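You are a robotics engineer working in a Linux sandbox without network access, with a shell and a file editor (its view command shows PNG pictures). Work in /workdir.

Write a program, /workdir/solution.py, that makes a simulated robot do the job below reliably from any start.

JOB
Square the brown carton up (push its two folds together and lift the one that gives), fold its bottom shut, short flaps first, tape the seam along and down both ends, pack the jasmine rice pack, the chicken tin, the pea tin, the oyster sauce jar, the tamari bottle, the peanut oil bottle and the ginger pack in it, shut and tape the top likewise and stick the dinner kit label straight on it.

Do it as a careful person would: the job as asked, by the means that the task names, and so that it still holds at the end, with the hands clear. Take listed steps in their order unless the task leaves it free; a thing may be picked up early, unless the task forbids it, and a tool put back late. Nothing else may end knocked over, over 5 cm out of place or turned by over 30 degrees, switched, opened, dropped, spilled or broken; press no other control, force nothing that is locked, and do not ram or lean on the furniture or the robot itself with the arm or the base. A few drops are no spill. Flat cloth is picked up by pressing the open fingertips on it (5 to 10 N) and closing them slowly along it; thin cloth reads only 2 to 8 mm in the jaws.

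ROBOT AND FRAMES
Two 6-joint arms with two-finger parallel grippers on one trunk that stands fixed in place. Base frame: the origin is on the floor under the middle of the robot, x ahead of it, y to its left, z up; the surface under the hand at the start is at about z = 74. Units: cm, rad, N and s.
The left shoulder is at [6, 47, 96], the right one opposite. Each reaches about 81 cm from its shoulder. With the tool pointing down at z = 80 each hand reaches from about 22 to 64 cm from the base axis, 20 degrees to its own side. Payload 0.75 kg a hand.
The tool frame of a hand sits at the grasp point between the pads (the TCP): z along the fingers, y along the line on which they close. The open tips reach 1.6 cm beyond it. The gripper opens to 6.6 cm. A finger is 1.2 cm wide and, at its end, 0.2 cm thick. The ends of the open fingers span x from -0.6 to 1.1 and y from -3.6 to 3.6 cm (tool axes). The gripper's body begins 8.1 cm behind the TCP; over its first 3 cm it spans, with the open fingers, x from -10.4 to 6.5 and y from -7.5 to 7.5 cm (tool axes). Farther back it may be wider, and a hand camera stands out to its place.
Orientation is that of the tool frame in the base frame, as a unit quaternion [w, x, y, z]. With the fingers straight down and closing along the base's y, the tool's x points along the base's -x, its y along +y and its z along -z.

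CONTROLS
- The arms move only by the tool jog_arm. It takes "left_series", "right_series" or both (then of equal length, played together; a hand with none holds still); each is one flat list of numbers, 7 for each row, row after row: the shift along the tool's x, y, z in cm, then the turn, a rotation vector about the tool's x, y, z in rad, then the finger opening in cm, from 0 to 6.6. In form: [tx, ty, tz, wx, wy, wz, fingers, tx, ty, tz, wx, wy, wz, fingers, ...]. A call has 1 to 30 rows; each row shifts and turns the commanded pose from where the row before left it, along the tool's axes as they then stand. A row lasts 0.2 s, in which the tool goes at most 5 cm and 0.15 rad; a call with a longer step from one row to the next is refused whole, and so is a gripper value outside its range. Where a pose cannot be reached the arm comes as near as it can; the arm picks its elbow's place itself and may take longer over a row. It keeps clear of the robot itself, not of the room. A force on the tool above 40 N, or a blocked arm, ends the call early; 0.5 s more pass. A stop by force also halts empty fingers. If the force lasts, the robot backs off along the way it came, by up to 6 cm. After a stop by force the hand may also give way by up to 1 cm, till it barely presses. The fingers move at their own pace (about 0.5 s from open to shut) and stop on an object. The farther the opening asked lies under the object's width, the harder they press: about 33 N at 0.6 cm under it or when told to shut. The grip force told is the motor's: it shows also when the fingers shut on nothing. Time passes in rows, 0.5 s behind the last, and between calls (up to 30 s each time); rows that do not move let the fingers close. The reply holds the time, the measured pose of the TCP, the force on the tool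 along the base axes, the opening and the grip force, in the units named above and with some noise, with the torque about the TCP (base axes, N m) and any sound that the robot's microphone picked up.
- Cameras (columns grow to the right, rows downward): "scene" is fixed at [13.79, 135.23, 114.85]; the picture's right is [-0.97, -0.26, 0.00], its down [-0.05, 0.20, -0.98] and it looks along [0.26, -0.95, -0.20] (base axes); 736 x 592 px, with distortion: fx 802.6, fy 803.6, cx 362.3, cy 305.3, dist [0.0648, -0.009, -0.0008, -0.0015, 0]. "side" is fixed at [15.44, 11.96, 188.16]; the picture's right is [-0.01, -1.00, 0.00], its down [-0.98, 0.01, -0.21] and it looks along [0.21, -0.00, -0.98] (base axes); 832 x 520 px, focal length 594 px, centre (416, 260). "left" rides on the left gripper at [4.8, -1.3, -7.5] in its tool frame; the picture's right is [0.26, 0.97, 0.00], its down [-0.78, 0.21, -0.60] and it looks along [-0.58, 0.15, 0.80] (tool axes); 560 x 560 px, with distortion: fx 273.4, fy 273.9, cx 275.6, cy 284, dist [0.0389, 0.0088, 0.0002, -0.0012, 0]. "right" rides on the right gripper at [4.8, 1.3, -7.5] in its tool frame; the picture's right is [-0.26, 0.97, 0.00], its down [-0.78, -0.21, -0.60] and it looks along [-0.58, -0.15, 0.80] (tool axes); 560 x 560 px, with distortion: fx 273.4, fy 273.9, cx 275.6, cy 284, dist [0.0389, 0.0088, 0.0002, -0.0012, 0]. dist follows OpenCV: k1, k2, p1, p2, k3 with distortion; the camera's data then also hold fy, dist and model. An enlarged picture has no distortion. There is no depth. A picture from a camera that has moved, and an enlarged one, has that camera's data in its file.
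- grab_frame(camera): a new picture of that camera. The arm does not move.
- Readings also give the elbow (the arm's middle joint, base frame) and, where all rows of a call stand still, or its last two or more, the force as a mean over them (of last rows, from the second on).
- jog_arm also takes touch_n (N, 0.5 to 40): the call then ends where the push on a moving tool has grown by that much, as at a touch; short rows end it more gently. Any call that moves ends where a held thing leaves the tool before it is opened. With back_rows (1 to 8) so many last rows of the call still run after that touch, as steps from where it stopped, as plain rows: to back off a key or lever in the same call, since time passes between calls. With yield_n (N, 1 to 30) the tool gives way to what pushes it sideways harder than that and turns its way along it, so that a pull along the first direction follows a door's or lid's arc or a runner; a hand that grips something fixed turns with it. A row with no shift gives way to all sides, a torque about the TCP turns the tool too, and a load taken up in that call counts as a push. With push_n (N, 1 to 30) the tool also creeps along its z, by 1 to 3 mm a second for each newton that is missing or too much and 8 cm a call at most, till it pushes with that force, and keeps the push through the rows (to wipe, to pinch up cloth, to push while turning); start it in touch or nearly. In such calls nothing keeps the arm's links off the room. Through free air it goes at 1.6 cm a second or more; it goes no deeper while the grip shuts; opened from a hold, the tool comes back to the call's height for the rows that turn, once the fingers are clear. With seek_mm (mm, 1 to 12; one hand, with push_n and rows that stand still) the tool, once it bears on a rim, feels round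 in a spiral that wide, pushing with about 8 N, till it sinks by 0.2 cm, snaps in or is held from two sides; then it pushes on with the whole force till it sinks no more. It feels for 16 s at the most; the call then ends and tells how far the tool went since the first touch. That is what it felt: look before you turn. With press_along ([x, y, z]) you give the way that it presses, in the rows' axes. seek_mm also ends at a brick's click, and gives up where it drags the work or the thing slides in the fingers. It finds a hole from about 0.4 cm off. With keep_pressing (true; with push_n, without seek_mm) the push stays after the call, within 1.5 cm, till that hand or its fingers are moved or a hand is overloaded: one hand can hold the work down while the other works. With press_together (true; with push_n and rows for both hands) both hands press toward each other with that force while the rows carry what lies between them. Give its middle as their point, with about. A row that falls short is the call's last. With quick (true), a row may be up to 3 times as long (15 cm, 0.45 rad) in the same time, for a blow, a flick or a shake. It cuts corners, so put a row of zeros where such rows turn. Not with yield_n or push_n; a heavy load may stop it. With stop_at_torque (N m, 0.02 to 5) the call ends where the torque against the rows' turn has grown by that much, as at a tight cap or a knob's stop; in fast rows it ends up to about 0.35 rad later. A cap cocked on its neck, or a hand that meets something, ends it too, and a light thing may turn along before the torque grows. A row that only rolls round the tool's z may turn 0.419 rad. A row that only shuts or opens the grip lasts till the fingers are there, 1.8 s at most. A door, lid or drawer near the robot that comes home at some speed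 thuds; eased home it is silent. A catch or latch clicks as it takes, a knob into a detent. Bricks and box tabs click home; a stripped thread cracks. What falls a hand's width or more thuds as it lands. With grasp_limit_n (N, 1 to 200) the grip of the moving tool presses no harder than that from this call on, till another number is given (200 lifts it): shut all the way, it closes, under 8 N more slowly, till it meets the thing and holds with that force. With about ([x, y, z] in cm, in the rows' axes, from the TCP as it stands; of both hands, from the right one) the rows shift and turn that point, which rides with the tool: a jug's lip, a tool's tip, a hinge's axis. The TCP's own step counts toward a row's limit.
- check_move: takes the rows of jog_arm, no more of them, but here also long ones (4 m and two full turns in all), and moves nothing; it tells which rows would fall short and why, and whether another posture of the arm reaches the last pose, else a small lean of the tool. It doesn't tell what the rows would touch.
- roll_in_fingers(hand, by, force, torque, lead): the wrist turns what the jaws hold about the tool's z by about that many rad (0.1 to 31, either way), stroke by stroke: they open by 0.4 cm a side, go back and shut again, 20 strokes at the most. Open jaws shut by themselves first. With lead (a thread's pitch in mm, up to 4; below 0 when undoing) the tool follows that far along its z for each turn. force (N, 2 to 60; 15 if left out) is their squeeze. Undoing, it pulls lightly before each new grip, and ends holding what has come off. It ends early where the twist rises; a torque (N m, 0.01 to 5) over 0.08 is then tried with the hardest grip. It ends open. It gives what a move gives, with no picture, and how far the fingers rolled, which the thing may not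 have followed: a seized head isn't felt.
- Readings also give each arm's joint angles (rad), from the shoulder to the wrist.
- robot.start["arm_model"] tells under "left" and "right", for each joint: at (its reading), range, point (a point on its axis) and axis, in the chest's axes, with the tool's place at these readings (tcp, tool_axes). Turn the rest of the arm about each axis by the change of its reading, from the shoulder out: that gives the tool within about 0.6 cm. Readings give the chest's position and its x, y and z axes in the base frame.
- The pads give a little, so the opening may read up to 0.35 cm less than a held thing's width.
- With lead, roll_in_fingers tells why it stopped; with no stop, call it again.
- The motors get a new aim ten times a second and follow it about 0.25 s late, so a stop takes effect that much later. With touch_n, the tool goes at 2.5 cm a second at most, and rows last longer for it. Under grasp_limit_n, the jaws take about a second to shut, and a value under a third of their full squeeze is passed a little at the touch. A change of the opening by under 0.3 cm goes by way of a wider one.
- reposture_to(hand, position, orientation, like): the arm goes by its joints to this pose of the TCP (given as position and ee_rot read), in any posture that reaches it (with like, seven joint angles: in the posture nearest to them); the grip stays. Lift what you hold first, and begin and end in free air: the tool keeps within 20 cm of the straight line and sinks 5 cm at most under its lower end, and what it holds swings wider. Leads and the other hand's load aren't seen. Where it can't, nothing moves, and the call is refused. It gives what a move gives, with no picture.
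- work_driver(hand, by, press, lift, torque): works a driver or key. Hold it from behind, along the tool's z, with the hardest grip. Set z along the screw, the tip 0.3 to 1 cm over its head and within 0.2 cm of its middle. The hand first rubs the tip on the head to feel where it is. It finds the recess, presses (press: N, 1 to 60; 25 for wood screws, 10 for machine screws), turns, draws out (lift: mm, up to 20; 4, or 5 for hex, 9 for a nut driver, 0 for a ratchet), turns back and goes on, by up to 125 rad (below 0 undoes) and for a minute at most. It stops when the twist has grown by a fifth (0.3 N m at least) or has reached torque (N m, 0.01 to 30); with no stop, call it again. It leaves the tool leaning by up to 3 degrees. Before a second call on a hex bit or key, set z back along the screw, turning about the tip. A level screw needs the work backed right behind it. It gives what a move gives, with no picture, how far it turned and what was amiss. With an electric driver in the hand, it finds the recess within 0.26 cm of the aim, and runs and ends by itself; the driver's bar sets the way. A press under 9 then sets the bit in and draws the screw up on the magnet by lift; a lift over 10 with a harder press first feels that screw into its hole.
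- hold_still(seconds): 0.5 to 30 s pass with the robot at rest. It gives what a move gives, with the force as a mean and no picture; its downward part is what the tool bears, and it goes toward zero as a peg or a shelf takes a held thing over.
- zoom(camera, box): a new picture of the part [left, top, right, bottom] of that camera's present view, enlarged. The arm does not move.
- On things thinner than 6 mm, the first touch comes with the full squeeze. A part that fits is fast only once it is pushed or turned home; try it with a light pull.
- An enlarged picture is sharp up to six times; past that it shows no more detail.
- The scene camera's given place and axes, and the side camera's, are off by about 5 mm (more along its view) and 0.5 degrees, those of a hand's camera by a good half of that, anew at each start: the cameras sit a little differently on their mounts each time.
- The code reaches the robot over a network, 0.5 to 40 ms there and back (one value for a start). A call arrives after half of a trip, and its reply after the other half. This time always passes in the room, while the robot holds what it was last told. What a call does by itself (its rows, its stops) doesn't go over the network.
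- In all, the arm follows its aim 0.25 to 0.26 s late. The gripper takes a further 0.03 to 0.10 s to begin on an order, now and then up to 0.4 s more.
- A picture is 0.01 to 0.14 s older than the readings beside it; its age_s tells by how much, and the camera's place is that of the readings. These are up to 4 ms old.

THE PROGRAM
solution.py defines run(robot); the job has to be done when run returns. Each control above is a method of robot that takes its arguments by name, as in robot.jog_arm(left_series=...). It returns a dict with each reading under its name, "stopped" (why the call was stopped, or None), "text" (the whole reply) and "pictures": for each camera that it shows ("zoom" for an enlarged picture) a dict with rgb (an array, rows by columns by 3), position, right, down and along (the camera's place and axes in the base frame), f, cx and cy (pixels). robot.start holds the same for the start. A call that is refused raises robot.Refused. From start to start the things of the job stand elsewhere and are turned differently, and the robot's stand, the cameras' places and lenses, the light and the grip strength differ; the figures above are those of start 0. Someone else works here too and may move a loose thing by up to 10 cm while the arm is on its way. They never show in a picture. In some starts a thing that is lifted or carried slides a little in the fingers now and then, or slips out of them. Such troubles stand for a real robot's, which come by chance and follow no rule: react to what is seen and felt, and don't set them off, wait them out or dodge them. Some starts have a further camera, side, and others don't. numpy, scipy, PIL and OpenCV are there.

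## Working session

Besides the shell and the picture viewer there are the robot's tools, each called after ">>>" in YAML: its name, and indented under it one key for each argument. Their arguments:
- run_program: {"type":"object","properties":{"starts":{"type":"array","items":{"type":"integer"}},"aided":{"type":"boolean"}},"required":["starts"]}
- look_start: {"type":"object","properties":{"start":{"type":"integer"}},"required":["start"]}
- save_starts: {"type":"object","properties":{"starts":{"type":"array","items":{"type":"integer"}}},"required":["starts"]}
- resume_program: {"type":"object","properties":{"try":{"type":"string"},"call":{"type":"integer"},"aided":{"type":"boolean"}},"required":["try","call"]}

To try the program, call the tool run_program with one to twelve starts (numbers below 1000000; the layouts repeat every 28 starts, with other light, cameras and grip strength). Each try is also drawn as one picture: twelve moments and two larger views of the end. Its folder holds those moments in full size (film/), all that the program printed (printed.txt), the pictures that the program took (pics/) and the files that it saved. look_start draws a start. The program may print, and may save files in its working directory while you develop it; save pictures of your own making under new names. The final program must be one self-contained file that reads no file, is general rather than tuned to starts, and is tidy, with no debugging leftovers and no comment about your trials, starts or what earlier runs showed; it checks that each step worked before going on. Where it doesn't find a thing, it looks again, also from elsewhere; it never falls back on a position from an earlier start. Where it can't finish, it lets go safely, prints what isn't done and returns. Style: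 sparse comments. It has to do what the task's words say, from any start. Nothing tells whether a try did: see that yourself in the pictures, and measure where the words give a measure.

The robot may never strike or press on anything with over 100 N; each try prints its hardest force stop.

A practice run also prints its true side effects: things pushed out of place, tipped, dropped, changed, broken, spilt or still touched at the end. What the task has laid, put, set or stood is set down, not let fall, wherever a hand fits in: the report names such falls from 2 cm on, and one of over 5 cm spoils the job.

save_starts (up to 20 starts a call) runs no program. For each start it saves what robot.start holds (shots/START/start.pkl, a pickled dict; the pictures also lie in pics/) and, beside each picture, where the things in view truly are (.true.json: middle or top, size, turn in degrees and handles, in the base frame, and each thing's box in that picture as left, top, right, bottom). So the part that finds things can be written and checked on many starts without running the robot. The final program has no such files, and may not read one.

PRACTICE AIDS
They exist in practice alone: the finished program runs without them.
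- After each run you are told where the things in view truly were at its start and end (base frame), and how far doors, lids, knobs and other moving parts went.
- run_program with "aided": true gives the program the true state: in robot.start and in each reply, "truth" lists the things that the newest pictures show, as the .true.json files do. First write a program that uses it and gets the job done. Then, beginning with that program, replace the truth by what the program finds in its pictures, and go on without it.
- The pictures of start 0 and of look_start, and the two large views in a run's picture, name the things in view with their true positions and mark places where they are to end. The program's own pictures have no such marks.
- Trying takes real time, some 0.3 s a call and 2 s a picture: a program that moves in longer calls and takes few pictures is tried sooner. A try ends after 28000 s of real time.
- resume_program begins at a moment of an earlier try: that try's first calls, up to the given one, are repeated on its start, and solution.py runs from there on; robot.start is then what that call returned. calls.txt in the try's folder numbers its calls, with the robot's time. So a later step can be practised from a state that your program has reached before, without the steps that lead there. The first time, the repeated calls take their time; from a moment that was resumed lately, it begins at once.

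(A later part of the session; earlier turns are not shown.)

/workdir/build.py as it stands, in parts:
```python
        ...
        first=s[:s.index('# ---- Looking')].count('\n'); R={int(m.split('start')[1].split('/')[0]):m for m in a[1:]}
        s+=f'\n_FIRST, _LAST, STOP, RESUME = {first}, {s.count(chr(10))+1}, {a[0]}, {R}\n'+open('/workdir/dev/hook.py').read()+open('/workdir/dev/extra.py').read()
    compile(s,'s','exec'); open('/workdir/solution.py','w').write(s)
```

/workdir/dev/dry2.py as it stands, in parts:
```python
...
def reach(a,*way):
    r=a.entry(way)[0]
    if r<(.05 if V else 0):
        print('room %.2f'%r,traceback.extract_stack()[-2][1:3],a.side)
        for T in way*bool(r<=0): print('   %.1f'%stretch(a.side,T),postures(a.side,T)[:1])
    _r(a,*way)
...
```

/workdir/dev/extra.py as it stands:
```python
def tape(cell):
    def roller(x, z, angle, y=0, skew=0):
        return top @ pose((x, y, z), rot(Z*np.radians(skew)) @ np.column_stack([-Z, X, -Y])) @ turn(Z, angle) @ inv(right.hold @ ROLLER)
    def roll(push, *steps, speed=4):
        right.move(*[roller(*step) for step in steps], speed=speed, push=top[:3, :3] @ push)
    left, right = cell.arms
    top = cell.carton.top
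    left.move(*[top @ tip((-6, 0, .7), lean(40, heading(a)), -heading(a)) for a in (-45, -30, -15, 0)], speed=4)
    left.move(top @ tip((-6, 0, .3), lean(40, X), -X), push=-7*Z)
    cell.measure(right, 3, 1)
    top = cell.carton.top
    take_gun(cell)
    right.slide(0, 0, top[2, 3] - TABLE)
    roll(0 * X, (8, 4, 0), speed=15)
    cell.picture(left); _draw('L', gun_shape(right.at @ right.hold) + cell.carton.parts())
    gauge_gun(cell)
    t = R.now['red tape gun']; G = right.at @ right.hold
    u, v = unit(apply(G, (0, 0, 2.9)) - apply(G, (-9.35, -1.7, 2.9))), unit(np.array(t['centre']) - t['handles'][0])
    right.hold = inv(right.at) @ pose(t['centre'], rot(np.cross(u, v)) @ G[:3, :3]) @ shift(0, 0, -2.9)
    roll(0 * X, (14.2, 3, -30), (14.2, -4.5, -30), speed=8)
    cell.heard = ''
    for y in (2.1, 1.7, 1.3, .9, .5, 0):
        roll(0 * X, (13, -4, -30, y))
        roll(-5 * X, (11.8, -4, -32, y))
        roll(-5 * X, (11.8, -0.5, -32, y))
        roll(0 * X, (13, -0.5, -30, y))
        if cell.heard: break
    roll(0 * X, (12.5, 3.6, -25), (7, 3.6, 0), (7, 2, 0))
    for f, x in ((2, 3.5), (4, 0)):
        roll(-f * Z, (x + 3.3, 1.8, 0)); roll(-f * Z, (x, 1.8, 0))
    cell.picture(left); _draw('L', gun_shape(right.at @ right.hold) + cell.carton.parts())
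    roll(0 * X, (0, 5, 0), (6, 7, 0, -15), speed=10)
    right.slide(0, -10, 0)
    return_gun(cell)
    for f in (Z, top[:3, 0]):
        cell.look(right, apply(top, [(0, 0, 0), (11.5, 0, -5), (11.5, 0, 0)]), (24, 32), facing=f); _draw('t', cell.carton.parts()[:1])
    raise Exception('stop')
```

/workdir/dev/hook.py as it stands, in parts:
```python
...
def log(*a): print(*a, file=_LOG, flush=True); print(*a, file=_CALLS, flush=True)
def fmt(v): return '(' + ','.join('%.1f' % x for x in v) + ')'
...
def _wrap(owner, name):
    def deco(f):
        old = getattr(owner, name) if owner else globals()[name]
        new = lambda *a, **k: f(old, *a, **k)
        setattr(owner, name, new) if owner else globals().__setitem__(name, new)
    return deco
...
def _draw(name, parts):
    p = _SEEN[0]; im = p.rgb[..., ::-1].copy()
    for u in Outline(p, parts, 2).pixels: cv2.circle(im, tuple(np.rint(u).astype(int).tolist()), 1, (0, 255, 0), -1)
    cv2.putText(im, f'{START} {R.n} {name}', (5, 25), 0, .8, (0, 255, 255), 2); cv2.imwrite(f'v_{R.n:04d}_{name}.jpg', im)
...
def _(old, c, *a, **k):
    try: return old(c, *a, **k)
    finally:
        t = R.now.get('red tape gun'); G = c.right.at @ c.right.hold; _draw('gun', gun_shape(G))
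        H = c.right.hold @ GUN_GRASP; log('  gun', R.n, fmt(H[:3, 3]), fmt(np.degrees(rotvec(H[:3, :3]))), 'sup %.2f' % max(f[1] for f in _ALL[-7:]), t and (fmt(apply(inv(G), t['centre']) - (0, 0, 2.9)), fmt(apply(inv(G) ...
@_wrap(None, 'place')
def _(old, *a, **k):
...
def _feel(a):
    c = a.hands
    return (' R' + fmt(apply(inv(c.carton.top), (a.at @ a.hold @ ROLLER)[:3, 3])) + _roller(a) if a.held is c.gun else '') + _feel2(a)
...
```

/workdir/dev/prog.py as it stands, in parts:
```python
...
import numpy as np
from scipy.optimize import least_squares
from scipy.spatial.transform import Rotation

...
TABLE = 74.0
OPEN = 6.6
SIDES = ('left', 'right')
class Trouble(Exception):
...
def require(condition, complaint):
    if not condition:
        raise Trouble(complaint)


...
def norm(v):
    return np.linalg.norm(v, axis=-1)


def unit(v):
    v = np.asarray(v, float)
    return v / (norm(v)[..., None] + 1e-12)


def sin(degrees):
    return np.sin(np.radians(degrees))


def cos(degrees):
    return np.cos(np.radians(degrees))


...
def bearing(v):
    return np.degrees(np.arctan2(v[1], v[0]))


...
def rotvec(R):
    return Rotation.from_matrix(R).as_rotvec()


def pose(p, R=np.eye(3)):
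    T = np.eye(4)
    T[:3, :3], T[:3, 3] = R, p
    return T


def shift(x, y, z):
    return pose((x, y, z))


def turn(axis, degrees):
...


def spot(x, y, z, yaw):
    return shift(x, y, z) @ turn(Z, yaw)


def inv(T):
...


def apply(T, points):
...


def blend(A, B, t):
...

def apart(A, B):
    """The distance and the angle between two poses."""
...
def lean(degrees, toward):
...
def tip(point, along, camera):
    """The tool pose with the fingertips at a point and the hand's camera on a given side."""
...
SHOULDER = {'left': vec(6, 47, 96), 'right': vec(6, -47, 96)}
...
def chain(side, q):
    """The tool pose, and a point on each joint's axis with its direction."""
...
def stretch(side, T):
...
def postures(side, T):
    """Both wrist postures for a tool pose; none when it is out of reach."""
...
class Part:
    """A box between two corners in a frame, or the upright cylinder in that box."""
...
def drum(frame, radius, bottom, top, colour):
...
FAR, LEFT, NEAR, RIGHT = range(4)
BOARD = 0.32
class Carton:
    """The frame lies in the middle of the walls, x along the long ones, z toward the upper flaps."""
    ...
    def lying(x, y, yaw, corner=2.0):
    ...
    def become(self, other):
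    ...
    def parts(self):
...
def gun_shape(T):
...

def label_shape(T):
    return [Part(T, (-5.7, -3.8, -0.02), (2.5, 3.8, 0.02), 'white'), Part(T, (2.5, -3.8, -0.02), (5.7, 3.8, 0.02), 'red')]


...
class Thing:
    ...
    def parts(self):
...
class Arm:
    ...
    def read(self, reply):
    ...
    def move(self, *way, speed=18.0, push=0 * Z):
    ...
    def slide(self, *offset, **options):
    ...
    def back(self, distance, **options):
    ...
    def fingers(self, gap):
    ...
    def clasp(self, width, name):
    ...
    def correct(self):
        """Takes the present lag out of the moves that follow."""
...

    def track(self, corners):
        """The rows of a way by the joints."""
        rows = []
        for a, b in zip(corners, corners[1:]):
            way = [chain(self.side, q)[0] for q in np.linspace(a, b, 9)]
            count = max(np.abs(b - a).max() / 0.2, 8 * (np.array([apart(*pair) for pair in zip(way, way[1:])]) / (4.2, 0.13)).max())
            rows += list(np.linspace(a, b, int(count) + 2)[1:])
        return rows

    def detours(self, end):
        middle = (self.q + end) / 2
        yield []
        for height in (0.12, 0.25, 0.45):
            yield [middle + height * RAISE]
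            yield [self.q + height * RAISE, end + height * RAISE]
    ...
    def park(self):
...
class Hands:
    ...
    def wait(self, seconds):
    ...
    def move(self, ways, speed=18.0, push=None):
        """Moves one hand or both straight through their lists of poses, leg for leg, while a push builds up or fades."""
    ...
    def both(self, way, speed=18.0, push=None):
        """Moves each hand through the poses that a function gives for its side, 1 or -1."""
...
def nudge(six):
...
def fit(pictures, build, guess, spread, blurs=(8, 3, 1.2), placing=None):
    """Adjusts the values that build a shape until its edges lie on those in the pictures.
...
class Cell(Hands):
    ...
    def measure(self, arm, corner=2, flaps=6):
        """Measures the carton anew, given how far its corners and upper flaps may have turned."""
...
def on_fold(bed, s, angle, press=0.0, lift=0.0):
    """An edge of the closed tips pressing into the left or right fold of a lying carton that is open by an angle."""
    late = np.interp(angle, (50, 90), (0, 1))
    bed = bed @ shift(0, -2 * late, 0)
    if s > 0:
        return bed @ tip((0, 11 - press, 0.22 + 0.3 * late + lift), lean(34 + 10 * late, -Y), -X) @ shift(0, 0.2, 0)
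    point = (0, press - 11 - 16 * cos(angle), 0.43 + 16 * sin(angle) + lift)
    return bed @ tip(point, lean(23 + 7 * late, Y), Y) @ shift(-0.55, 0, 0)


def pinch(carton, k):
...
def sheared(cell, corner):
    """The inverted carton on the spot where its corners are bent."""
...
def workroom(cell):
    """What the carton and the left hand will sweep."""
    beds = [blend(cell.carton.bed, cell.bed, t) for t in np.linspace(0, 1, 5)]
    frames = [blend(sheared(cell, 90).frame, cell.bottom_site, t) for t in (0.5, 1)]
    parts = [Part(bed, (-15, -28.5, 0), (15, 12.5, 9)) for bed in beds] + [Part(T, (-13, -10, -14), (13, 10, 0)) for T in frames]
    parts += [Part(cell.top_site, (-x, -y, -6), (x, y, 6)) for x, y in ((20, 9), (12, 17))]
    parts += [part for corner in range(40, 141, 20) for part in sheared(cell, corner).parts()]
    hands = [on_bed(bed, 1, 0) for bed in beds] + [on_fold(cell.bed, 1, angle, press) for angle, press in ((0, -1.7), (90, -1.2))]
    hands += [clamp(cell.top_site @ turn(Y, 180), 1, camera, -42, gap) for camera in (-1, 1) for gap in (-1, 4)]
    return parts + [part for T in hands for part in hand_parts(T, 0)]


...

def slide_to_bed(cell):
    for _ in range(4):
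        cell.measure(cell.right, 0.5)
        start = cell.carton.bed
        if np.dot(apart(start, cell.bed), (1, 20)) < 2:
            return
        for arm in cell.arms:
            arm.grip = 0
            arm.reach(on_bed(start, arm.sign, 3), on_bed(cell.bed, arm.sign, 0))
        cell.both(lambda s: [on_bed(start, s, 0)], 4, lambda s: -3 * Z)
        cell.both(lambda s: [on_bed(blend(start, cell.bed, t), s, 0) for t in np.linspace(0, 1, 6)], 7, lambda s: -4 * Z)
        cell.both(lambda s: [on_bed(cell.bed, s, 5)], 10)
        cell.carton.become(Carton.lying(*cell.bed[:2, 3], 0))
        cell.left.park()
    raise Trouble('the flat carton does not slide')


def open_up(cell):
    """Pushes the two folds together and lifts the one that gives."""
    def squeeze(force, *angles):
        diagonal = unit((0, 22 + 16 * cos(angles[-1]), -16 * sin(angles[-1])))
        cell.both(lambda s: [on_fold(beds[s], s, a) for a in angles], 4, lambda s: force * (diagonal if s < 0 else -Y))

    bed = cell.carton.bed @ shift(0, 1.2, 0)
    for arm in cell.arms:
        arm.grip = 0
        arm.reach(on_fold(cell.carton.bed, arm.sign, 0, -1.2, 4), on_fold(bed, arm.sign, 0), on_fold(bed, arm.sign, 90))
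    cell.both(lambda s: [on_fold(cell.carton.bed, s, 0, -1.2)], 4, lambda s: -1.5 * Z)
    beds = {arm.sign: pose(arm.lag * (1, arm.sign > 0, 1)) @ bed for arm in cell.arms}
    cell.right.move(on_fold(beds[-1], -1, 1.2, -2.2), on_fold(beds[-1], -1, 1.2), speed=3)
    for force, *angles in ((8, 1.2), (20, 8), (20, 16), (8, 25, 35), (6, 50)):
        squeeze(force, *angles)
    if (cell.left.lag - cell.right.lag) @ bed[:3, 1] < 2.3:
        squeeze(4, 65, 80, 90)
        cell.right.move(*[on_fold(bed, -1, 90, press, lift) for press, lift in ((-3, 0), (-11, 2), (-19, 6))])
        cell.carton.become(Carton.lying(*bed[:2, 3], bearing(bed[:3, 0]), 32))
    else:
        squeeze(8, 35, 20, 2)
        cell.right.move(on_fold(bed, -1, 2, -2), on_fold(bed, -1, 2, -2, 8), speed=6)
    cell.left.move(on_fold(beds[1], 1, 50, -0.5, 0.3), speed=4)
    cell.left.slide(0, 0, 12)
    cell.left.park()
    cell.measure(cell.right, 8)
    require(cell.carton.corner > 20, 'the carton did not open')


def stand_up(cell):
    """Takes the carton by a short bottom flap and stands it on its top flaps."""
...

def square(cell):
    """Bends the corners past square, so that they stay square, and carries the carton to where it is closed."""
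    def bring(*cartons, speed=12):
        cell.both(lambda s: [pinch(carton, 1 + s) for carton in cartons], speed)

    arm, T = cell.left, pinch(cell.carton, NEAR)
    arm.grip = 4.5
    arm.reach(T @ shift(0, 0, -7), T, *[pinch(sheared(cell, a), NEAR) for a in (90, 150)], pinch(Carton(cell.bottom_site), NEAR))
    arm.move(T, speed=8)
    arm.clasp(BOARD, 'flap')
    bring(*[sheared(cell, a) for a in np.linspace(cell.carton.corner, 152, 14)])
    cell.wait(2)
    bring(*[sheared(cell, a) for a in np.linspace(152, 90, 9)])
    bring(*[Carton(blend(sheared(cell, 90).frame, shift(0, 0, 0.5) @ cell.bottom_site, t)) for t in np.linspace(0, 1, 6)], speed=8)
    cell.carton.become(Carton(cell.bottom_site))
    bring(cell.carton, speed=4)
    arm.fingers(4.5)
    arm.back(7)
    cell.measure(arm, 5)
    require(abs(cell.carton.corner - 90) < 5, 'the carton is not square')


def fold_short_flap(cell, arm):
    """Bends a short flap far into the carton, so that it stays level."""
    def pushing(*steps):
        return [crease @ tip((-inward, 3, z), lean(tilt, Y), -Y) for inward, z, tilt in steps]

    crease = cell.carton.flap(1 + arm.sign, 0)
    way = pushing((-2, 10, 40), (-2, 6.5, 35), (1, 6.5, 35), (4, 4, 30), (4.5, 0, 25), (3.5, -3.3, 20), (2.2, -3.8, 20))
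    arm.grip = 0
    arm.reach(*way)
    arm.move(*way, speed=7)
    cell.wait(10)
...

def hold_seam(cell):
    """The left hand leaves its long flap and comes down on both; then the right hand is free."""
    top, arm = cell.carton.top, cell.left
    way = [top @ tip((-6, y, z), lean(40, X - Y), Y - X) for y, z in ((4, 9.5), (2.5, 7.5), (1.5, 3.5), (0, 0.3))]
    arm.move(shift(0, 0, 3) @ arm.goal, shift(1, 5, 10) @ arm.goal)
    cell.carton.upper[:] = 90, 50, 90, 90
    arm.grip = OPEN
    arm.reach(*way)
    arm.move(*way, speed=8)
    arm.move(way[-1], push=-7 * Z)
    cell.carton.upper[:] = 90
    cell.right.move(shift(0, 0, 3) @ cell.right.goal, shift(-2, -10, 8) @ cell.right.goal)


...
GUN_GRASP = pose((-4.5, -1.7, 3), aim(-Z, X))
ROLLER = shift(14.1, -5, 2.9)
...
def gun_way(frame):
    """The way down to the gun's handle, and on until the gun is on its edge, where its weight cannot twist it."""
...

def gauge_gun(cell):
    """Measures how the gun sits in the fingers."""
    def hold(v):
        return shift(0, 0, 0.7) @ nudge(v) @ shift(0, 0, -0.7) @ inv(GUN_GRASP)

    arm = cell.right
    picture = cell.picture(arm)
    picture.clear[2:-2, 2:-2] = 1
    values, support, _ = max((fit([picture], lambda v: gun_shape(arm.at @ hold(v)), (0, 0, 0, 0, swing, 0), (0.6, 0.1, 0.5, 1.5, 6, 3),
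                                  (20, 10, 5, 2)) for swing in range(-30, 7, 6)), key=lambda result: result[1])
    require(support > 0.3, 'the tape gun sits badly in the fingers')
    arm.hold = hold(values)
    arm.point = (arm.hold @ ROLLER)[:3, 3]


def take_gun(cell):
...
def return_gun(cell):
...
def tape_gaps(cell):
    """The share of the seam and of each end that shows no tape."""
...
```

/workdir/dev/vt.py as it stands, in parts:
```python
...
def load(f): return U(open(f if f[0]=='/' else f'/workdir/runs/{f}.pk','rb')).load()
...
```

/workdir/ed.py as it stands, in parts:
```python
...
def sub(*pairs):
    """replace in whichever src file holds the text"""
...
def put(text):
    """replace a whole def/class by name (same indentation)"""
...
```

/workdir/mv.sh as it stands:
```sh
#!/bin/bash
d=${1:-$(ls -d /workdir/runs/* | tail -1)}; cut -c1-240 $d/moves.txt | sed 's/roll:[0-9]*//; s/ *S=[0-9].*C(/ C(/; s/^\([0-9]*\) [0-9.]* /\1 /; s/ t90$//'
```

```bash
cd /workdir; ./mv.sh runs/064_start7 | awk '$1>=164 && $1<=172 || $1>=178 && $1<=181 || $1>=208 && $1<=218' | sed 's/slide_to_bed://; s/open_up://; s/squeeze:[0-9]*//' | cut -c1-220; grep -E '^(21[0-7]) ' runs/064_start7/moves.txt | grep -o 'S=[0-9]*' | tr '\n' ' '; python3 - <<'E'
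import pickle,glob,numpy as np
for f in sorted(glob.glob('/workdir/data/lay*.pkl'),key=lambda f:int(f.split('lay')[1][:-4]) if f.split('lay')[1][:-4].isdigit() else 99):
    d=pickle.load(open(f,'rb'))
    if 'tape gun' in d: G=d['tape gun']; print(f.split('/')[-1][3:-4],d['front'],d['edge'],G[:2,3].round(),round(np.degrees(np.arctan2(G[1,0],G[0,0]))),d['label feeder'][:2,3].round(),end=' | ')
E
```

```text
164 1250 | l (31.6,-6.2,79.4) e(-0.1,-0.1,-0.0) F[-5, 10, 2] g0.0 C(31.4,-13.7,74.2) y-82 t0
165 1250 | r (35.3,-35.2,79.4) e(-0.4,-0.1,-0.5) F[2, 0, 4] g0.0 C(31.4,-13.7,74.2) y-82 t0
166 1251 | l (31.5,-6.1,76.8) e(-0.3,0.0,0.4) F[-2, 4, 17] g0.0 P3-2.7 | r (35.0,-35.4,76.8) e(-0.7,-0.3,-0.0) F[-9, -4, 31] g0.0 P3-5.7 C(31.4,-13.7,74.3) y-82 t1
167 1252 | l (41.6,7.4,76.8) e(-0.4,-0.6,0.4) F[5, -9, 6] g0.0 P4+0.7 | r (42.0,-21.8,76.7) e(0.1,-0.8,-0.2) F[-8, -13, 18] g0.0 P4-3.8 C(40.5,-0.1,74.4) y-87 t1
168 1253 | l (42.0,8.1,81.3) e(0.0,0.0,-0.1) F[-2, 1, -6] g0.0 | r (41.9,-21.3,81.3) e(-0.1,-0.2,-0.5) F[-2, -1, -6] g0.0 C(40.5,0.1,74.2) y-88 t0
169 1255 | l (33.8,41.9,107.8) e(-0.1,-0.1,0.2) F[7, -2, 3] g6.62 C(40.5,0.1,74.2) y-88 t0
170 1244 measure:1015 look:919 | r (41.7,-20.3,104.8) e(-0.1,-0.1,-0.5) F[-1, 0, -4] g6.58 C(40.5,0.1,74.2) y-88 t0
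178 1251 | l (39.6,7.1,76.8) e(-0.1,-0.2,0.4) F[-2, 4, 12] g0.0 P3-0.7 | r (40.3,-22.3,76.7) e(-0.4,-0.6,-0.2) F[-2, -4, 18] g0.01 P3-3.3 C(40.5,0.1,74.4) y-88 t1
179 1252 | l (41.3,7.9,76.7) e(-0.6,-0.2,0.2) F[-13, 10, 13] g0.0 P4-3.2 | r (41.6,-21.6,76.7) e(-0.4,-0.6,-0.1) F[-12, -9, 20] g0.01 P4-4.7 C(42.1,0.8,74.3) y-89 t1
180 1253 | l (41.9,8.0,81.1) e(-0.1,-0.0,-0.3) F[-2, 2, -5] g0.0 | r (41.8,-21.3,81.2) e(-0.1,-0.2,-0.6) F[-1, -1, -6] g0.01 C(42.1,0.8,74.2) y-89 t0
181 1255 | l (33.9,42.1,107.8) e(0.1,0.1,0.2) F[8, -3, 3] g6.58 C(42.1,0.8,74.2) y-89 t0
208 1269 | l (44.8,14.4,75.3) e(-0.0,-0.2,-0.2) F[-3, 4, 3] g0.0 P2+2.8 | r (45.1,-28.5,75.5) e(-0.5,-0.3,-0.1) F[-7, -4, 16] g0.0 P2-2.7 C(45.4,1.2,74.2) y-88 t0
209 1271 | r (45.0,-26.0,75.5) e(-0.1,-0.1,-0.3) F[-7, -4, 3] g0.0 C(45.4,2.2,74.2) y-88 t0
210 1273  | l (45.1,14.2,75.6) e(0.2,-0.2,0.3) F[-10, 15, 3] g0.0 P8-1.9 | r (45.3,-26.0,75.7) e(0.2,-0.1,-0.1) F[-9, -14, 2] g0.0 P8-1.3 C(45.7,2.1,74.3) y-88 t1
211 1273  | l (45.3,14.3,75.9) e(0.4,-0.1,0.6) F[-11, 29, 2] g0.0 P20-5.1 | r (45.4,-25.7,77.7) e(0.3,-0.0,0.0) F[2, -22, -6] g0.0 P20-5.6 C(45.9,2.2,74.8) y-89 t1
212 1273  | l (45.3,14.1,76.0) e(0.5,-0.2,0.8) F[-9, 29, 2] g0.0 P20-6.1 | r (45.6,-25.0,80.5) e(0.6,0.3,0.7) F[-2, -23, 2] g0.0 P20-8.8 C(46.0,2.1,74.4) y-88 t1
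213 1273  | l (45.4,14.0,75.9) e(0.6,-0.4,0.6) F[-2, 11, 2] g0.0 P8-4.4 | r (45.2,-23.0,84.7) e(0.2,0.0,0.0) F[-1, -9, -1] g0.0 P8-4.1 C(45.9,1.8,74.4) y-89 t1
214 1273  | l (45.1,13.5,75.9) e(0.3,-0.8,0.6) F[1, 4, 1] g0.0 P6-5.4 | r (44.9,-19.8,87.6) e(-0.1,0.3,-0.1) F[-1, -4, -2] g0.0 P6-2.8 C(45.6,1.3,74.4) y-89 t1
215 1275  | l (44.8,12.3,75.6) e(-0.1,-0.2,0.3) F[2, 4, 0] g0.0 P4-1.4 | r (44.8,-12.1,90.7) e(0.0,-0.1,-0.6) F[-6, -9, 2] g0.0 P4+0.1 C(45.4,0.9,79.2) y-88 t25
216 1276 | r (45.1,-31.1,96.9) e(-0.6,-0.1,-0.5) F[0, 0, -5] g0.0 C(45.4,-1.3,74.2) y-88 t0
217 1281 | l (44.6,14.7,75.3) e(-0.2,-0.2,-0.2) F[8, -4, -6] g0.0 C(45.4,-1.3,74.2) y-88 t0
218 1282 | l (44.7,14.7,87.2) e(-0.1,-0.2,-0.3) F[-2, 0, -5] g0.0 C(45.4,-1.3,74.2) y-88 t0
S=2 S=7 S=23 S=40 S=58 S=51 S=16 S=16 0 26.0 53.5 [ 44. -34.] 16 [ 69. -31.] | 1 26.0 39.5 [ 47. -46.] 2 [ 75. -43.] | 2 30.5 39.5 [ 51. -48.] 10 [ 71. -45.] | 3 26.0 49.5 [ 47. -38.] 27 [ 70. -29.] | 4 25.5 59.5 [ 46. -28.] 11 [ 66. -25.] | 5 26.0 48.5 [ 47. -36.] 6 [ 76. -35.] | 7 20.5 34.0 [ 43. -51.] -10 [ 68. -42.] | 9 26.0 39.5 [ 48. -49.] -1 [ 72. -41.] | 14 31.5 59.5 [ 51. -23.] -2 [ 75. -28.] | 15 26.0 53.0 [ 46. -34.] 8 [ 68. -21.] | 16 20.5 34.0 [ 40. -52.] 15 [ 71. -47.] | 20 20.5 53.5 [ 40. -34.] 10 [ 61. -31.] | 21 21.0 54.5 [ 43. -38.] -14 [ 72. -31.] | 25 25.5 39.0 [ 46. -49.] 10 [ 67. -46.] | 26 26.0 54.5 [ 46. -33.] 11 [ 67. -30.] | 
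```

```bash
cd /workdir; : > dev/extra.py
python3 - <<'E'
from ed import *
put('''
    def track(self, corners):
        """The rows of a way by the joints; while the wrist passes through straight, no other joint moves."""
        rows = []
        for a, b in zip(corners, corners[1:]):
            if a[4] * b[4] < 0 and (a != b).sum() > 1:
                straight = a + (b - a) * a[4] / (a[4] - b[4])
                rows += self.track([a, *[straight + np.clip(q, -0.3, 0.3) * np.eye(6)[4] for q in (a, b)], b])
                continue
            way = [chain(self.side, q)[0] for q in np.linspace(a, b, 9)]
            count = max(np.abs(b - a).max() / 0.2, 8 * (np.array([apart(*pair) for pair in zip(way, way[1:])]) / (4.2, 0.13)).max())
            rows += list(np.linspace(a, b, int(count) + 2)[1:])
        return rows
''')
put('''
def on_bed(start, end, share, s, height=0):
    """A fingertip on the flat carton, a share of its way from one spot to another."""
    point = apply(blend(start, end, share), (np.clip(40 - (start + end)[0, 3] / 2, -4, 2), 14.5 * s - 7.5, 1 - 0.2 * s + height))
    outward = (point - SHOULDER[SIDES[s < 0]]) * (1, 1, 0)
    return tip(point, lean(np.clip(2 * norm(outward) - 102, 10, 40), outward), -outward)
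''')
put('''
def slide_to_bed(cell):
    for attempt in range(4):
        cell.measure(cell.right, 0.5)
        ends = cell.carton.bed, cell.bed
        if np.dot(apart(*ends), (1, 20)) < 2 + 0.4 * attempt:
            return
        for arm in cell.arms:
            arm.grip = 0
            arm.reach(on_bed(*ends, 0, arm.sign, 3), on_bed(*ends, 1, arm.sign))
        cell.both(lambda s: [on_bed(*ends, 0, s)], 4, lambda s: -3 * Z)
        cell.both(lambda s: [on_bed(*ends, share, s) for share in np.linspace(0, 1, 6)], 7, lambda s: -4 * Z)
        cell.both(lambda s: [on_bed(*ends, 1, s, 5)], 10)
        cell.carton.become(Carton.lying(*cell.bed[:2, 3], 0))
        cell.left.park()
    raise Trouble('the flat carton does not slide')
'''.replace('attempt','count'))
sub("[on_bed(bed, 1, 0) for bed in beds] + [on_fold(cell.bed, 1, angle, press) for angle, press in ((0, -1.7), (90, -1.2))]",
"[on_bed(cell.carton.bed, cell.bed, share, 1) for share in np.linspace(0, 1, 5)]\n    hands += [on_fold(cell.bed, 1, angle, press) for angle, press in ((0, -1.7), (90, -1.2))]",
"lean(23 + 7 * late, Y), Y)","lean(23 + late * np.interp(bed[1, 3], (5, 17), (-15, 7)), Y), Y)")
put('''
def open_up(cell):
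    """Pushes the two folds together and lifts the one that gives."""
    def squeeze(force, *angles):
        diagonal = unit((0, 22 + 16 * cos(angles[-1]), -16 * sin(angles[-1])))
        cell.both(lambda s: [on_fold(beds[s], s, max(a, ajar)) for a in angles], 4, lambda s: force * (diagonal if s < 0 else -Y))

    ajar = cell.carton.corner - 3 if cell.carton.corner > 7 else 0
    bed = cell.carton.bed @ shift(0, 1.2, 0)
    for arm in cell.arms:
        arm.grip = 0
        arm.reach(on_fold(cell.carton.bed, arm.sign, ajar, -1.2, 4), on_fold(bed, arm.sign, ajar), on_fold(bed, arm.sign, 90))
    cell.both(lambda s: [on_fold(cell.carton.bed, s, ajar, -1.2)], 4, lambda s: -1.5 * Z)
    beds = {arm.sign: pose(arm.lag * (1, arm.sign > 0, 1)) @ bed for arm in cell.arms}
    cell.right.move(*[on_fold(beds[-1], -1, max(1.2, ajar), press) for press in (-2.2, 0)], speed=3)
    for force, *angles in ((8, 1.2), (20, 8), (20, 16), (8, 25, 35), (6, 50))[3 * (ajar > 8):]:
        squeeze(force, *angles)
    if (cell.left.lag - cell.right.lag) @ bed[:3, 1] < 2.3:
        squeeze(4, 65, 80, 90)
        cell.right.move(*[on_fold(bed, -1, 90, press, lift) for press, lift in ((-3, 0), (-11, 2), (-19, 6))])
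        cell.carton.become(Carton.lying(*bed[:2, 3], bearing(bed[:3, 0]), 32))
    else:
        squeeze(8, 35, 20, 2)
        cell.right.move(on_fold(bed, -1, 2, -2), on_fold(bed, -1, 2, -2, 8), speed=6)
    cell.left.move(on_fold(beds[1], 1, 50, -0.5, 0.3), speed=4)
    cell.left.slide(0, 0, 12)
    cell.left.park()
    cell.measure(cell.right, 8)
    require(cell.carton.corner > 23, 'the carton did not open')
''')
put('''
def square(cell):
    """Bends the corners past square, so that they stay square, and carries the carton to where it is closed."""
    def bring(*cartons, speed=12):
        cell.both(lambda s: [pinch(carton, 1 + s) for carton in cartons], speed)

    def take():
        arm.move(pinch(cell.carton, NEAR) @ shift(0, 0, -7), pinch(cell.carton, NEAR), speed=8)
        arm.clasp(BOARD, 'flap')

    arm, site, corner = cell.left, cell.bottom_site, 90
    arm.grip = 4.5
    arm.reach(pinch(cell.carton, NEAR) @ shift(0, 0, -7), *[pinch(sheared(cell, a), NEAR) for a in (46, 90, 150)], pinch(Carton(site), NEAR))
    take()
    bring(*[sheared(cell, a) for a in np.linspace(cell.carton.corner, 152, 14)])
    cell.wait(2)
    bring(*[sheared(cell, a) for a in np.linspace(152, 90, 9)])
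    bring(*[Carton(blend(sheared(cell, 90).frame, shift(0, 0, 0.5) @ site, t)) for t in np.linspace(0, 1, 6)], speed=8)
    for _ in range(4):
        cell.carton.become(Carton(site))
        bring(Carton(site, corner), speed=4)
        arm.fingers(4.5)
        arm.back(7)
        cell.measure(arm, 5)
        if abs(cell.carton.corner - 90) < 3.6:
            return
        corner += 90 - cell.carton.corner
        arm.grip = 4.5
        arm.reach(pinch(cell.carton, NEAR) @ shift(0, 0, -7), pinch(cell.carton, NEAR))
        take()
    raise Trouble('the carton does not stay square')
''')
put('''
def hold_seam(cell):
    """The left hand leaves its long flap and comes down on both; then the right hand is free."""
    arm = cell.left
    arm.move(shift(0, 0, 3) @ arm.goal, shift(1, 5, 10) @ arm.goal)
    cell.carton.upper[:] = 90, 50, 90, 90
    straddle_seam(cell)
    cell.carton.upper[:] = 90
    cell.right.move(shift(0, 0, 3) @ cell.right.goal, shift(-2, -10, 8) @ cell.right.goal)
''')
sub('''def hold_seam(cell):''','''def straddle_seam(cell):
    way = [cell.carton.top @ tip((-6, y, z), lean(40, X), -X) for y, z in ((2.5, 9.5), (2, 6), (1, 3), (0, 0.3))]
    cell.left.grip = OPEN
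    cell.left.reach(*way)
    cell.left.move(*way, speed=8)
    cell.left.move(way[-1], push=-7 * Z)


def hold_seam(cell):''',
'''def label_shape(T):''','''def tape_shape(T):
    """The tape on the gun, from the roll to the roller."""
    roller = T @ spot(14.1, -5, 0, -12)
    return [gun_shape(T)[0], drum(roller, 1.3, 0.5, 5.3, 'amber'), Part(roller, (-9, -1.3, 0.5), (0, 0, 5.3), 'amber')]


def label_shape(T):''')
put('''
def gauge_gun(cell):
    """Measures where the roller is over the seam, as the left hand sees it."""
    def scene(v):
        return cell.carton.parts() + tape_shape(arm.at @ nudge(v[:6]) @ arm.hold)

    arm, picture = cell.right, cell.picture(cell.left)
    picture.hiding, place = [], picture.place
    fits = [fit([picture], scene, slid * np.eye(12)[0], (0.7, 0.7, 0.7, 3, 5, 4, 0.5, 0.5, 0.5, 2, 2, 2), (24, 12, 6, 3, 1.5),
                lambda _, v: place @ nudge(v[6:])) for slid in (-3, -1.5, 0, 1.5, 3)]
    values, support, _ = max(fits, key=lambda result: result[1])
    require(support > 0.4, 'the roller of the tape gun is not to be seen')
    arm.hold = nudge(values[:6]) @ arm.hold
    arm.point = (arm.hold @ ROLLER)[:3, 3]
''')
put('''
def tape(cell):
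    """Rolls the tape up the far wall, along the seam and down the near wall, while the left hand steadies the carton."""
    def roller(x, z, angle, y=0):
        return top @ pose((x, y, z), np.column_stack([-Z, X, -Y])) @ turn(Z, angle) @ inv(right.hold @ ROLLER)

    def swing(*steps, speed=8):
        right.move(*[roller(*step) for step in steps], speed=speed)

    def roll(push, *steps):
        """Presses the roller on and rolls it; returns how often the tape was heard to come off the roll."""
        cell.heard = ''
        for step in steps:
            right.move(roller(*step), speed=4, push=top[:3, :3] @ push)
        return cell.heard.count('rip')

    left, right = cell.arms
    cell.measure(right, 3, 1)
    top = cell.carton.top
    take_gun(cell)
    right.slide(0, 0, top[2, 3] - TABLE - 2)
    for speed in (15, 6):
        swing((9, 4, 0), speed=speed)
        gauge_gun(cell)
    far = next((a for a in range(-24, 0, 4) if stretch('right', roller(14, 3, a, 1.3)) < 59.3), 0)
    swing((14, 3, far))
    for y in (0, 1.3, -1.3):
        swing((14, 0, far, y), (14, -4.5, far, y), (12.8, -4.5, far, y))
        if roll(-5 * X, (12.3, -4.5, far - 2, y), (12.3, -2.5, far - 2, y), (12.3, -0.6, far - 2, y)):
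            break
    swing((12.4, -0.4, far), speed=3)
    swing((12.3, 2.6, far), (10, 3.2, 0), speed=5)
    gauge_gun(cell)
    swing((9.7, 2.4, 0), speed=3)
    right.correct()
    require(roll(-6 * Z, (9.7, 1.5, 0), (5, 1.5, 0), (-1, 1.5, 0)) > 1, 'the tape does not stick')
    left.move(shift(0, 0, 3) @ left.goal, shift(-1, 14, 6) @ left.goal)
    steady = top @ tip((4, 5.5, 0.4), lean(45, 0.5 * X - Y), Y - 0.5 * X)
    roll(-6 * Z, (-5, 1.5, 5))
    left.reach(shift(2, 5, 3) @ steady, steady)
    left.move(shift(0, 0, 3) @ steady, steady, speed=7)
    left.move(steady, push=-8 * Z)
    roll(-6 * Z, (-10, 1.5, 5))
    roll(1.5 * X - 2 * Z, (-12, 1.1, 10))
    swing((-13.5, 0.8, 10), speed=4)
    for y in (0, 1.3, -1.3):
        swing((-14.2, -0.5, 60, y), (-13, -1, 60, y), speed=5)
        if roll(6 * X, (-12.4, -1.2, 62, y), (-12.4, -3.5, 62, y), (-12.4, -6, 62, y)):
            break
    swing((-14, -6, 55), (-16, -6, 30), (-17, -6, 15), (-18, 3, 15), speed=6)
    right.slide(2, -18, 6)
    return_gun(cell)
    left.move(shift(0, 0, 3) @ left.goal, shift(0, 10, 6) @ left.goal)
    left.park()
    cell.measure(right, 2, 1)
    tape_gaps(cell)
''')
sub("from scipy.optimize import least_squares\n","")
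s=open('dev/hook.py').read()
a=s.index("        t = R.now.get('red tape gun'); G = c.right.at"); b=s.index("@_wrap(None, 'place')")
s=s[:a]+"        _draw('gun', tape_shape(c.right.at @ c.right.hold) + c.carton.parts()); H = c.right.hold @ GUN_GRASP; log('  gun', R.n, fmt(H[:3, 3]), fmt(np.degrees(rotvec(H[:3, :3]))), 'sup %.2f' % max(f[1] for f in _ALL[-5:]), _feel(c.right))\n"+s[b:]
open('dev/hook.py','w').write(s)
E
cat dev/stubs.py; cd dev; python3 dry2.py -v 0 2 4 7 14 16 26 2>&1 | cut -c1-420 | grep -v '^eye'
```

```text
_t=Arm.travel
def _tr(a,end):
    try: _t(a,end)
    except Trouble:
        O=a.hands.obstacles(a); print('travel',a.q,end,len(O))
        for q in a.track([a.q,end])[::3]+[end]: c=clearances(a.parts(q),O); print('  ',chain(a.side,q)[0][:3,3],{int(j):round(float(c[j]),1) for j in np.flatnonzero(c<2)})
        raise
Arm.travel=_tr
room 0.00 (1306, 'stand_up') right
MOCK: limit/jump right [1.34, 1.15, 0.92, 1.52, -0.58, -0.08] [1.33, 1.22, 0.8, 1.61, -0.57, -0.18]
MOCK: limit/jump right [1.33, 1.22, 0.8, 1.61, -0.57, -0.18] [1.33, 1.22, 0.8, 1.61, -0.57, -0.18]
0: 4 74 20 25 23[stand it up plat -2.1 [1307, 486]] 18 81 FAIL tape the bottom: the right wrist is at its end [('tape', 1576), ('slide', 489), ('move', 486), ('move', 620)] | 260s 146 calls 18 pics cpu 7
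2: 4 48 16 28 21[stand it up plat -2.2 [1307, 486]] 18 79 FAIL tape the bottom: the tape does not stick [('tape', 1591)] | 271s 148 calls 17 pics cpu 6
room 0.00 (1306, 'stand_up') right
MOCK: limit/jump right [1.34, 1.15, 0.92, 1.52, -0.58, -0.08] [1.33, 1.23, 0.79, 1.61, -0.57, -0.19]
MOCK: limit/jump right [1.33, 1.23, 0.79, 1.61, -0.57, -0.19] [1.33, 1.23, 0.79, 1.61, -0.57, -0.19]
4: 4 41 18 25 23[stand it up plat -2.0 [1307, 486]] 18 81 FAIL tape the bottom: the tape does not stick [('tape', 1591)] | 265s 148 calls 17 pics cpu 6
7: 5 86 19 28 21[stand it up plat -2.2 [1307, 486]] 17 79 FAIL tape the bottom: the right wrist is at its end [('tape', 1576), ('slide', 489), ('move', 486), ('move', 620)] | 270s 157 calls 20 pics cpu 8
room 0.05 (1306, 'stand_up') right
14: 4 51 16 27 23[stand it up plat -2.0 [1307, 486]] 19 83 FAIL tape the bottom: the tape does not stick [('tape', 1591)] | 278s 150 calls 17 pics cpu 7
16: 5 FAIL make room: there is no room for the carton [('make_room', 1250)] | 90s 75 calls 12 pics cpu 8
room 0.00 (1306, 'stand_up') right
MOCK: limit/jump right [1.34, 1.15, 0.92, 1.52, -0.58, -0.08] [1.33, 1.22, 0.79, 1.6, -0.57, -0.18]
MOCK: limit/jump right [1.33, 1.22, 0.79, 1.6, -0.57, -0.18] [1.33, 1.22, 0.79, 1.6, -0.57, -0.18]
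26: 4 64 18 25 23[stand it up plat -2.1 [1307, 486]] 18 81 FAIL tape the bottom: the tape does not stick [('tape', 1591)] | 288s 160 calls 19 pics cpu 7
```

```bash
cd /workdir/dev; sed -n '1304,1308p' prog.py; cat >> stubs.py <<'E'
_n=Hands.note
def _note(c,r): c.heard+='rip rip'; return _n(c,r)
Hands.note=_note
E
cat mock.py | head -40; grep -h -E 'stand_up:129[3-7]' ../runs/064_start{0,4,14}/moves.txt | cut -c1-150
```

```text
    way = [shift(0, 0, 5) @ T @ shift(-2, 0, -6.3), T @ shift(-2, 0, -6.3), T]
    arm.grip = 4.5
    arm.reach(*way, shift(0, 0, 14) @ T)
    arm.move(*way, speed=8)
    arm.clasp(BOARD, 'flap')
"""kinematic stand-in for the robot"""
import sys,pickle,copy; sys.path.insert(0,'/workdir/dev')
import kin,numpy as np
from scipy.spatial.transform import Rotation
class Mock:
    class Refused(Exception): pass
    def __init__(s,start):
        s.start=pickle.load(open(f'/workdir/shots/{start%28}/start.pkl','rb')); import layouts; s.start['truth']=list(layouts.load(start%28).values())
        s.q={k:kin.joints(s.start,k) for k in kin.SIDES}; s.T={k:kin.chain(k,s.q[k])[0] for k in kin.SIDES}; s.g={k:6.6 for k in kin.SIDES}; s.t=0; s.n=0; s.pics=0; s.watch=None
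    def reply(s):
        s.n+=1; r={'stopped':None,'time':s.t,'truth':s.start['truth'],'text':''}
        for k in kin.SIDES:
            g=-1 if k=='left' else 1
            r.update({k+'_joint angles':np.insert(s.q[k]*[g,1,1,g,1,g],2,0),k+'_finger_gap':s.g[k],k+'_contact_force':[0,0,0],k+'_wrist_torque':[0,0,0],k+'_grip_force':0})
        return r
    def jog_arm(s,left_series=None,right_series=None,**o):
        S={k:np.reshape(v,(-1,7)) for k,v in(('left',left_series),('right',right_series)) if v is not None}
        for i in range(len(next(iter(S.values())))):
            for k,rows in S.items():
                r=rows[i]; assert np.linalg.norm(r[:3])<=5 and np.linalg.norm(r[3:6])<=.15 and 0<=r[6]<=6.6 and len(rows)<=30
                s.T[k]=s.T[k]@kin.pose(r[:3],kin.rot(r[3:6])); s.g[k]=r[6]
                q=min(kin.postures(k,s.T[k]),key=lambda p:np.abs(p-s.q[k]).sum(),default=None)
                if q is None: print('MOCK: out of reach',k,s.T[k][:3,3].round(1)); continue
                if kin.ease(q)<0 or np.abs(q-s.q[k]).max()>.7 and abs(q[4])>.15: print('MOCK: limit/jump',k,s.q[k].round(2).tolist(),q.round(2).tolist())
                s.q[k]=q
            s.t+=.2
            if s.watch: s.watch()
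        s.t+=.5; return s.reply()
    def hold_still(s,seconds): assert .5<=seconds<=30; s.t+=seconds; return s.reply()
    def grab_frame(s,camera): s.pics+=1; s.n+=1; return {'stopped':None,'pictures':{camera:s.start['pictures'][camera]},'truth':s.start['truth']}
if __name__=='__main__':
    import runpy,os; os.makedirs('/tmp/dry',exist_ok=True); os.chdir('/tmp/dry')
    for n in map(int,sys.argv[1:]):
        m=Mock(n); low=[200]
        def w(): low[0]=min(low[0],*[m.T[k][2,3] for k in kin.SIDES])
        m.watch=w; runpy.run_path('/workdir/solution.py')['run'](m); print(n,'ok',round(m.t),m.n,'lowest',round(low[0]))
189 273.7 stand_up:1294 | r (31.3,12.9,87.6) e(-0.0,-0.1,-0.0) F[0, 0, 2] g4.5  S=28 C(46.3,17.1,74.2) y-89 t0
190 275.8 stand_up:1295 | r (34.5,17.9,80.0) e(0.2,-0.3,0.2) F[-4, -14, 5] g4.5  S=28 C(46.3,17.1,74.2) y-89 t0
191 276.7 stand_up:1296 | r (34.5,18.1,80.1) e(0.2,-0.1,0.3) F[-4, -12, 5] g0.23  S=28 C(46.3,17.1,74.2) y-89 t0
149 225.1 stand_up:1294 | r (31.2,12.0,87.6) e(-0.1,-0.3,-0.2) F[1, 1, 2] g4.51  S=29
150 227.2 stand_up:1295 | r (34.2,17.4,79.9) e(0.0,-0.2,-0.0) F[-4, -12, 6] g4.51  S=29
151 228.7 stand_up:1296 | r (34.3,17.4,79.9) e(0.1,-0.1,-0.1) F[-4, -9, 5] g0.26  S=29
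171 275.0 stand_up:1294 | r (30.5,13.2,87.9) e(-0.3,-0.2,0.1) F[-2, -10, 2] g4.43  S=29 C(45.5,17.0,74.2) y-90 t0
172 277.3 stand_up:1295 | r (33.9,18.5,80.0) e(0.0,-0.1,0.0) F[-5, -12, 6] g4.43  S=29 C(45.5,17.0,74.2) y-90 t0
173 278.2 stand_up:1296 | r (33.9,18.5,80.1) e(0.0,-0.1,0.1) F[-3, -10, 5] g0.24  S=29 C(45.5,17.0,74.2) y-90 t0
```

```bash
cd /workdir; python3 - <<'E'
from ed import *
sub("shift(0, -2 * late, 0)","shift(0, -4 * late, 0)","np.interp(bed[1, 3], (5, 17), (-15, 7))","np.interp(bed[1, 3], (6, 17), (-15, 7))")
E
cd dev; cat > k3.py <<'E'
from vt import *
def roller(top,x,z,a,y=0): return top@pose((x,y,z),np.column_stack([-Z,X,-Y]))@turn(Z,a)@inv(inv(GUN_GRASP)@ROLLER)
for f in sorted(glob.glob('/workdir/data/lay[0-9]*.pkl')):
    d=pickle.load(open(f,'rb')); G=d['tape gun']; o=f.split('lay')[1][:-4]+' '+str(G[:2,3].round())+'%d'%bearing(G[:3,0])
    way=gun_way(G); q=postures('right',way[0])[0]
    for T in way: q=min(postures('right',T),key=lambda p:np.abs(p-q).sum())
    o+=str(q.round(1))
    for h in (9.4,17.2):
        p=q
        for z in np.linspace(0,h,12): p=min(postures('right',shift(0,0,z)@way[-1]),key=lambda r:np.abs(p-r).sum())
        o+=str(p[3:].round(1))
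    print(o)
for top in (spot(40,-6.5,93.2,-22),spot(41,-2,93.2,-19),spot(39,-1,85.4,-25)):
    print([(min(postures('right',roller(top,*s)),key=lambda q:q[4])[3:].round(1).tolist(),round(stretch('right',roller(top,*s)))) for s in ((9,4,0),(14,3,-16),(-10,1.5,5),(-12.4,-6,62),(-18,3,15))])
E
python3 k3.py; python3 dry2.py -n2 16 7
```

```text
0 [ 44. -34.]16[-0.2  0.4  2.   1.6  1.6  3. ][ 1.6  1.6 -3. ][ 1.6  1.6 -2.8]
1 [ 47. -46.]1[-0.5  0.5  2.   1.6  1.6  3. ][ 1.6  1.6 -3. ][ 1.6  1.6 -2.8]
14 [ 51. -23.]-1[-0.1  0.6  1.7  1.6  1.5  3.1][ 1.6  1.5 -2.9][ 1.6  1.5 -2.7]
15 [ 46. -34.]7[-0.2  0.5  2.   1.6  1.6  3. ][ 1.6  1.6 -3. ][ 1.6  1.5 -2.8]
16 [ 40. -52.]14[-0.6  0.4  2.2  1.5  1.6  2.9][ 1.5  1.6 -3.1][ 1.6  1.6 -2.8]
2 [ 51. -48.]10[-0.5  0.5  1.8  1.6  1.5  3.1][ 1.6  1.5 -3. ][ 1.6  1.5 -2.7]
20 [ 40. -34.]9[-0.3  0.4  2.2  1.5  1.6  2.9][ 1.5  1.6 -3.1][ 1.6  1.6 -2.8]
21 [ 43. -38.]-14[-0.5  0.3  2.2  1.5  1.6  2.9][ 1.5  1.6 -3.1][ 1.5  1.6 -2.8]
25 [ 46. -49.]9[-0.5  0.5  2.   1.6  1.6  3. ][ 1.6  1.6 -3. ][ 1.6  1.6 -2.8]
26 [ 46. -33.]10[-0.2  0.5  1.9  1.6  1.6  3. ][ 1.6  1.5 -3. ][ 1.6  1.5 -2.8]
3 [ 47. -38.]26[-0.2  0.5  1.9  1.6  1.5  3. ][ 1.6  1.5 -3. ][ 1.6  1.5 -2.8]
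4 [ 46. -28.]10[-0.1  0.5  1.9  1.6  1.5  3. ][ 1.6  1.5 -3. ][ 1.6  1.5 -2.8]
5 [ 47. -36.]5[-0.3  0.5  2.   1.6  1.6  3. ][ 1.6  1.6 -3. ][ 1.6  1.5 -2.8]
7 [ 43. -51.]-9[-0.7  0.4  2.1  1.6  1.6  2.9][ 1.6  1.6 -3.1][ 1.6  1.6 -2.8]
9 [ 48. -49.]-1[-0.6  0.5  1.9  1.6  1.5  3. ][ 1.6  1.5 -3. ][ 1.6  1.5 -2.8]
[([-1.3, -0.8, 1.2], 46), ([-1.4, -0.9, 1.6], 52), ([-0.6, -0.5, 0.4], 36), ([0.4, -1.0, -1.3], 32), ([0.3, -0.4, -0.5], 36)]
[([-1.4, -0.8, 1.3], 50), ([-1.5, -0.9, 1.7], 56), ([-0.6, -0.5, 0.5], 39), ([0.3, -0.9, -1.3], 35), ([0.1, -0.4, -0.4], 39)]
[([-0.9, -0.7, 0.8], 44), ([-1.1, -0.8, 1.2], 49), ([-0.1, -0.7, -0.0], 37), ([0.5, -1.1, -1.4], 40), ([0.4, -0.6, -0.6], 38)]
16: 5 FAIL make room: there is no room for the carton [('make_room', 1250)] | 90s 75 calls 12 pics cpu 8
7: 5 86 | 91s 74 calls 12 pics cpu 5
```

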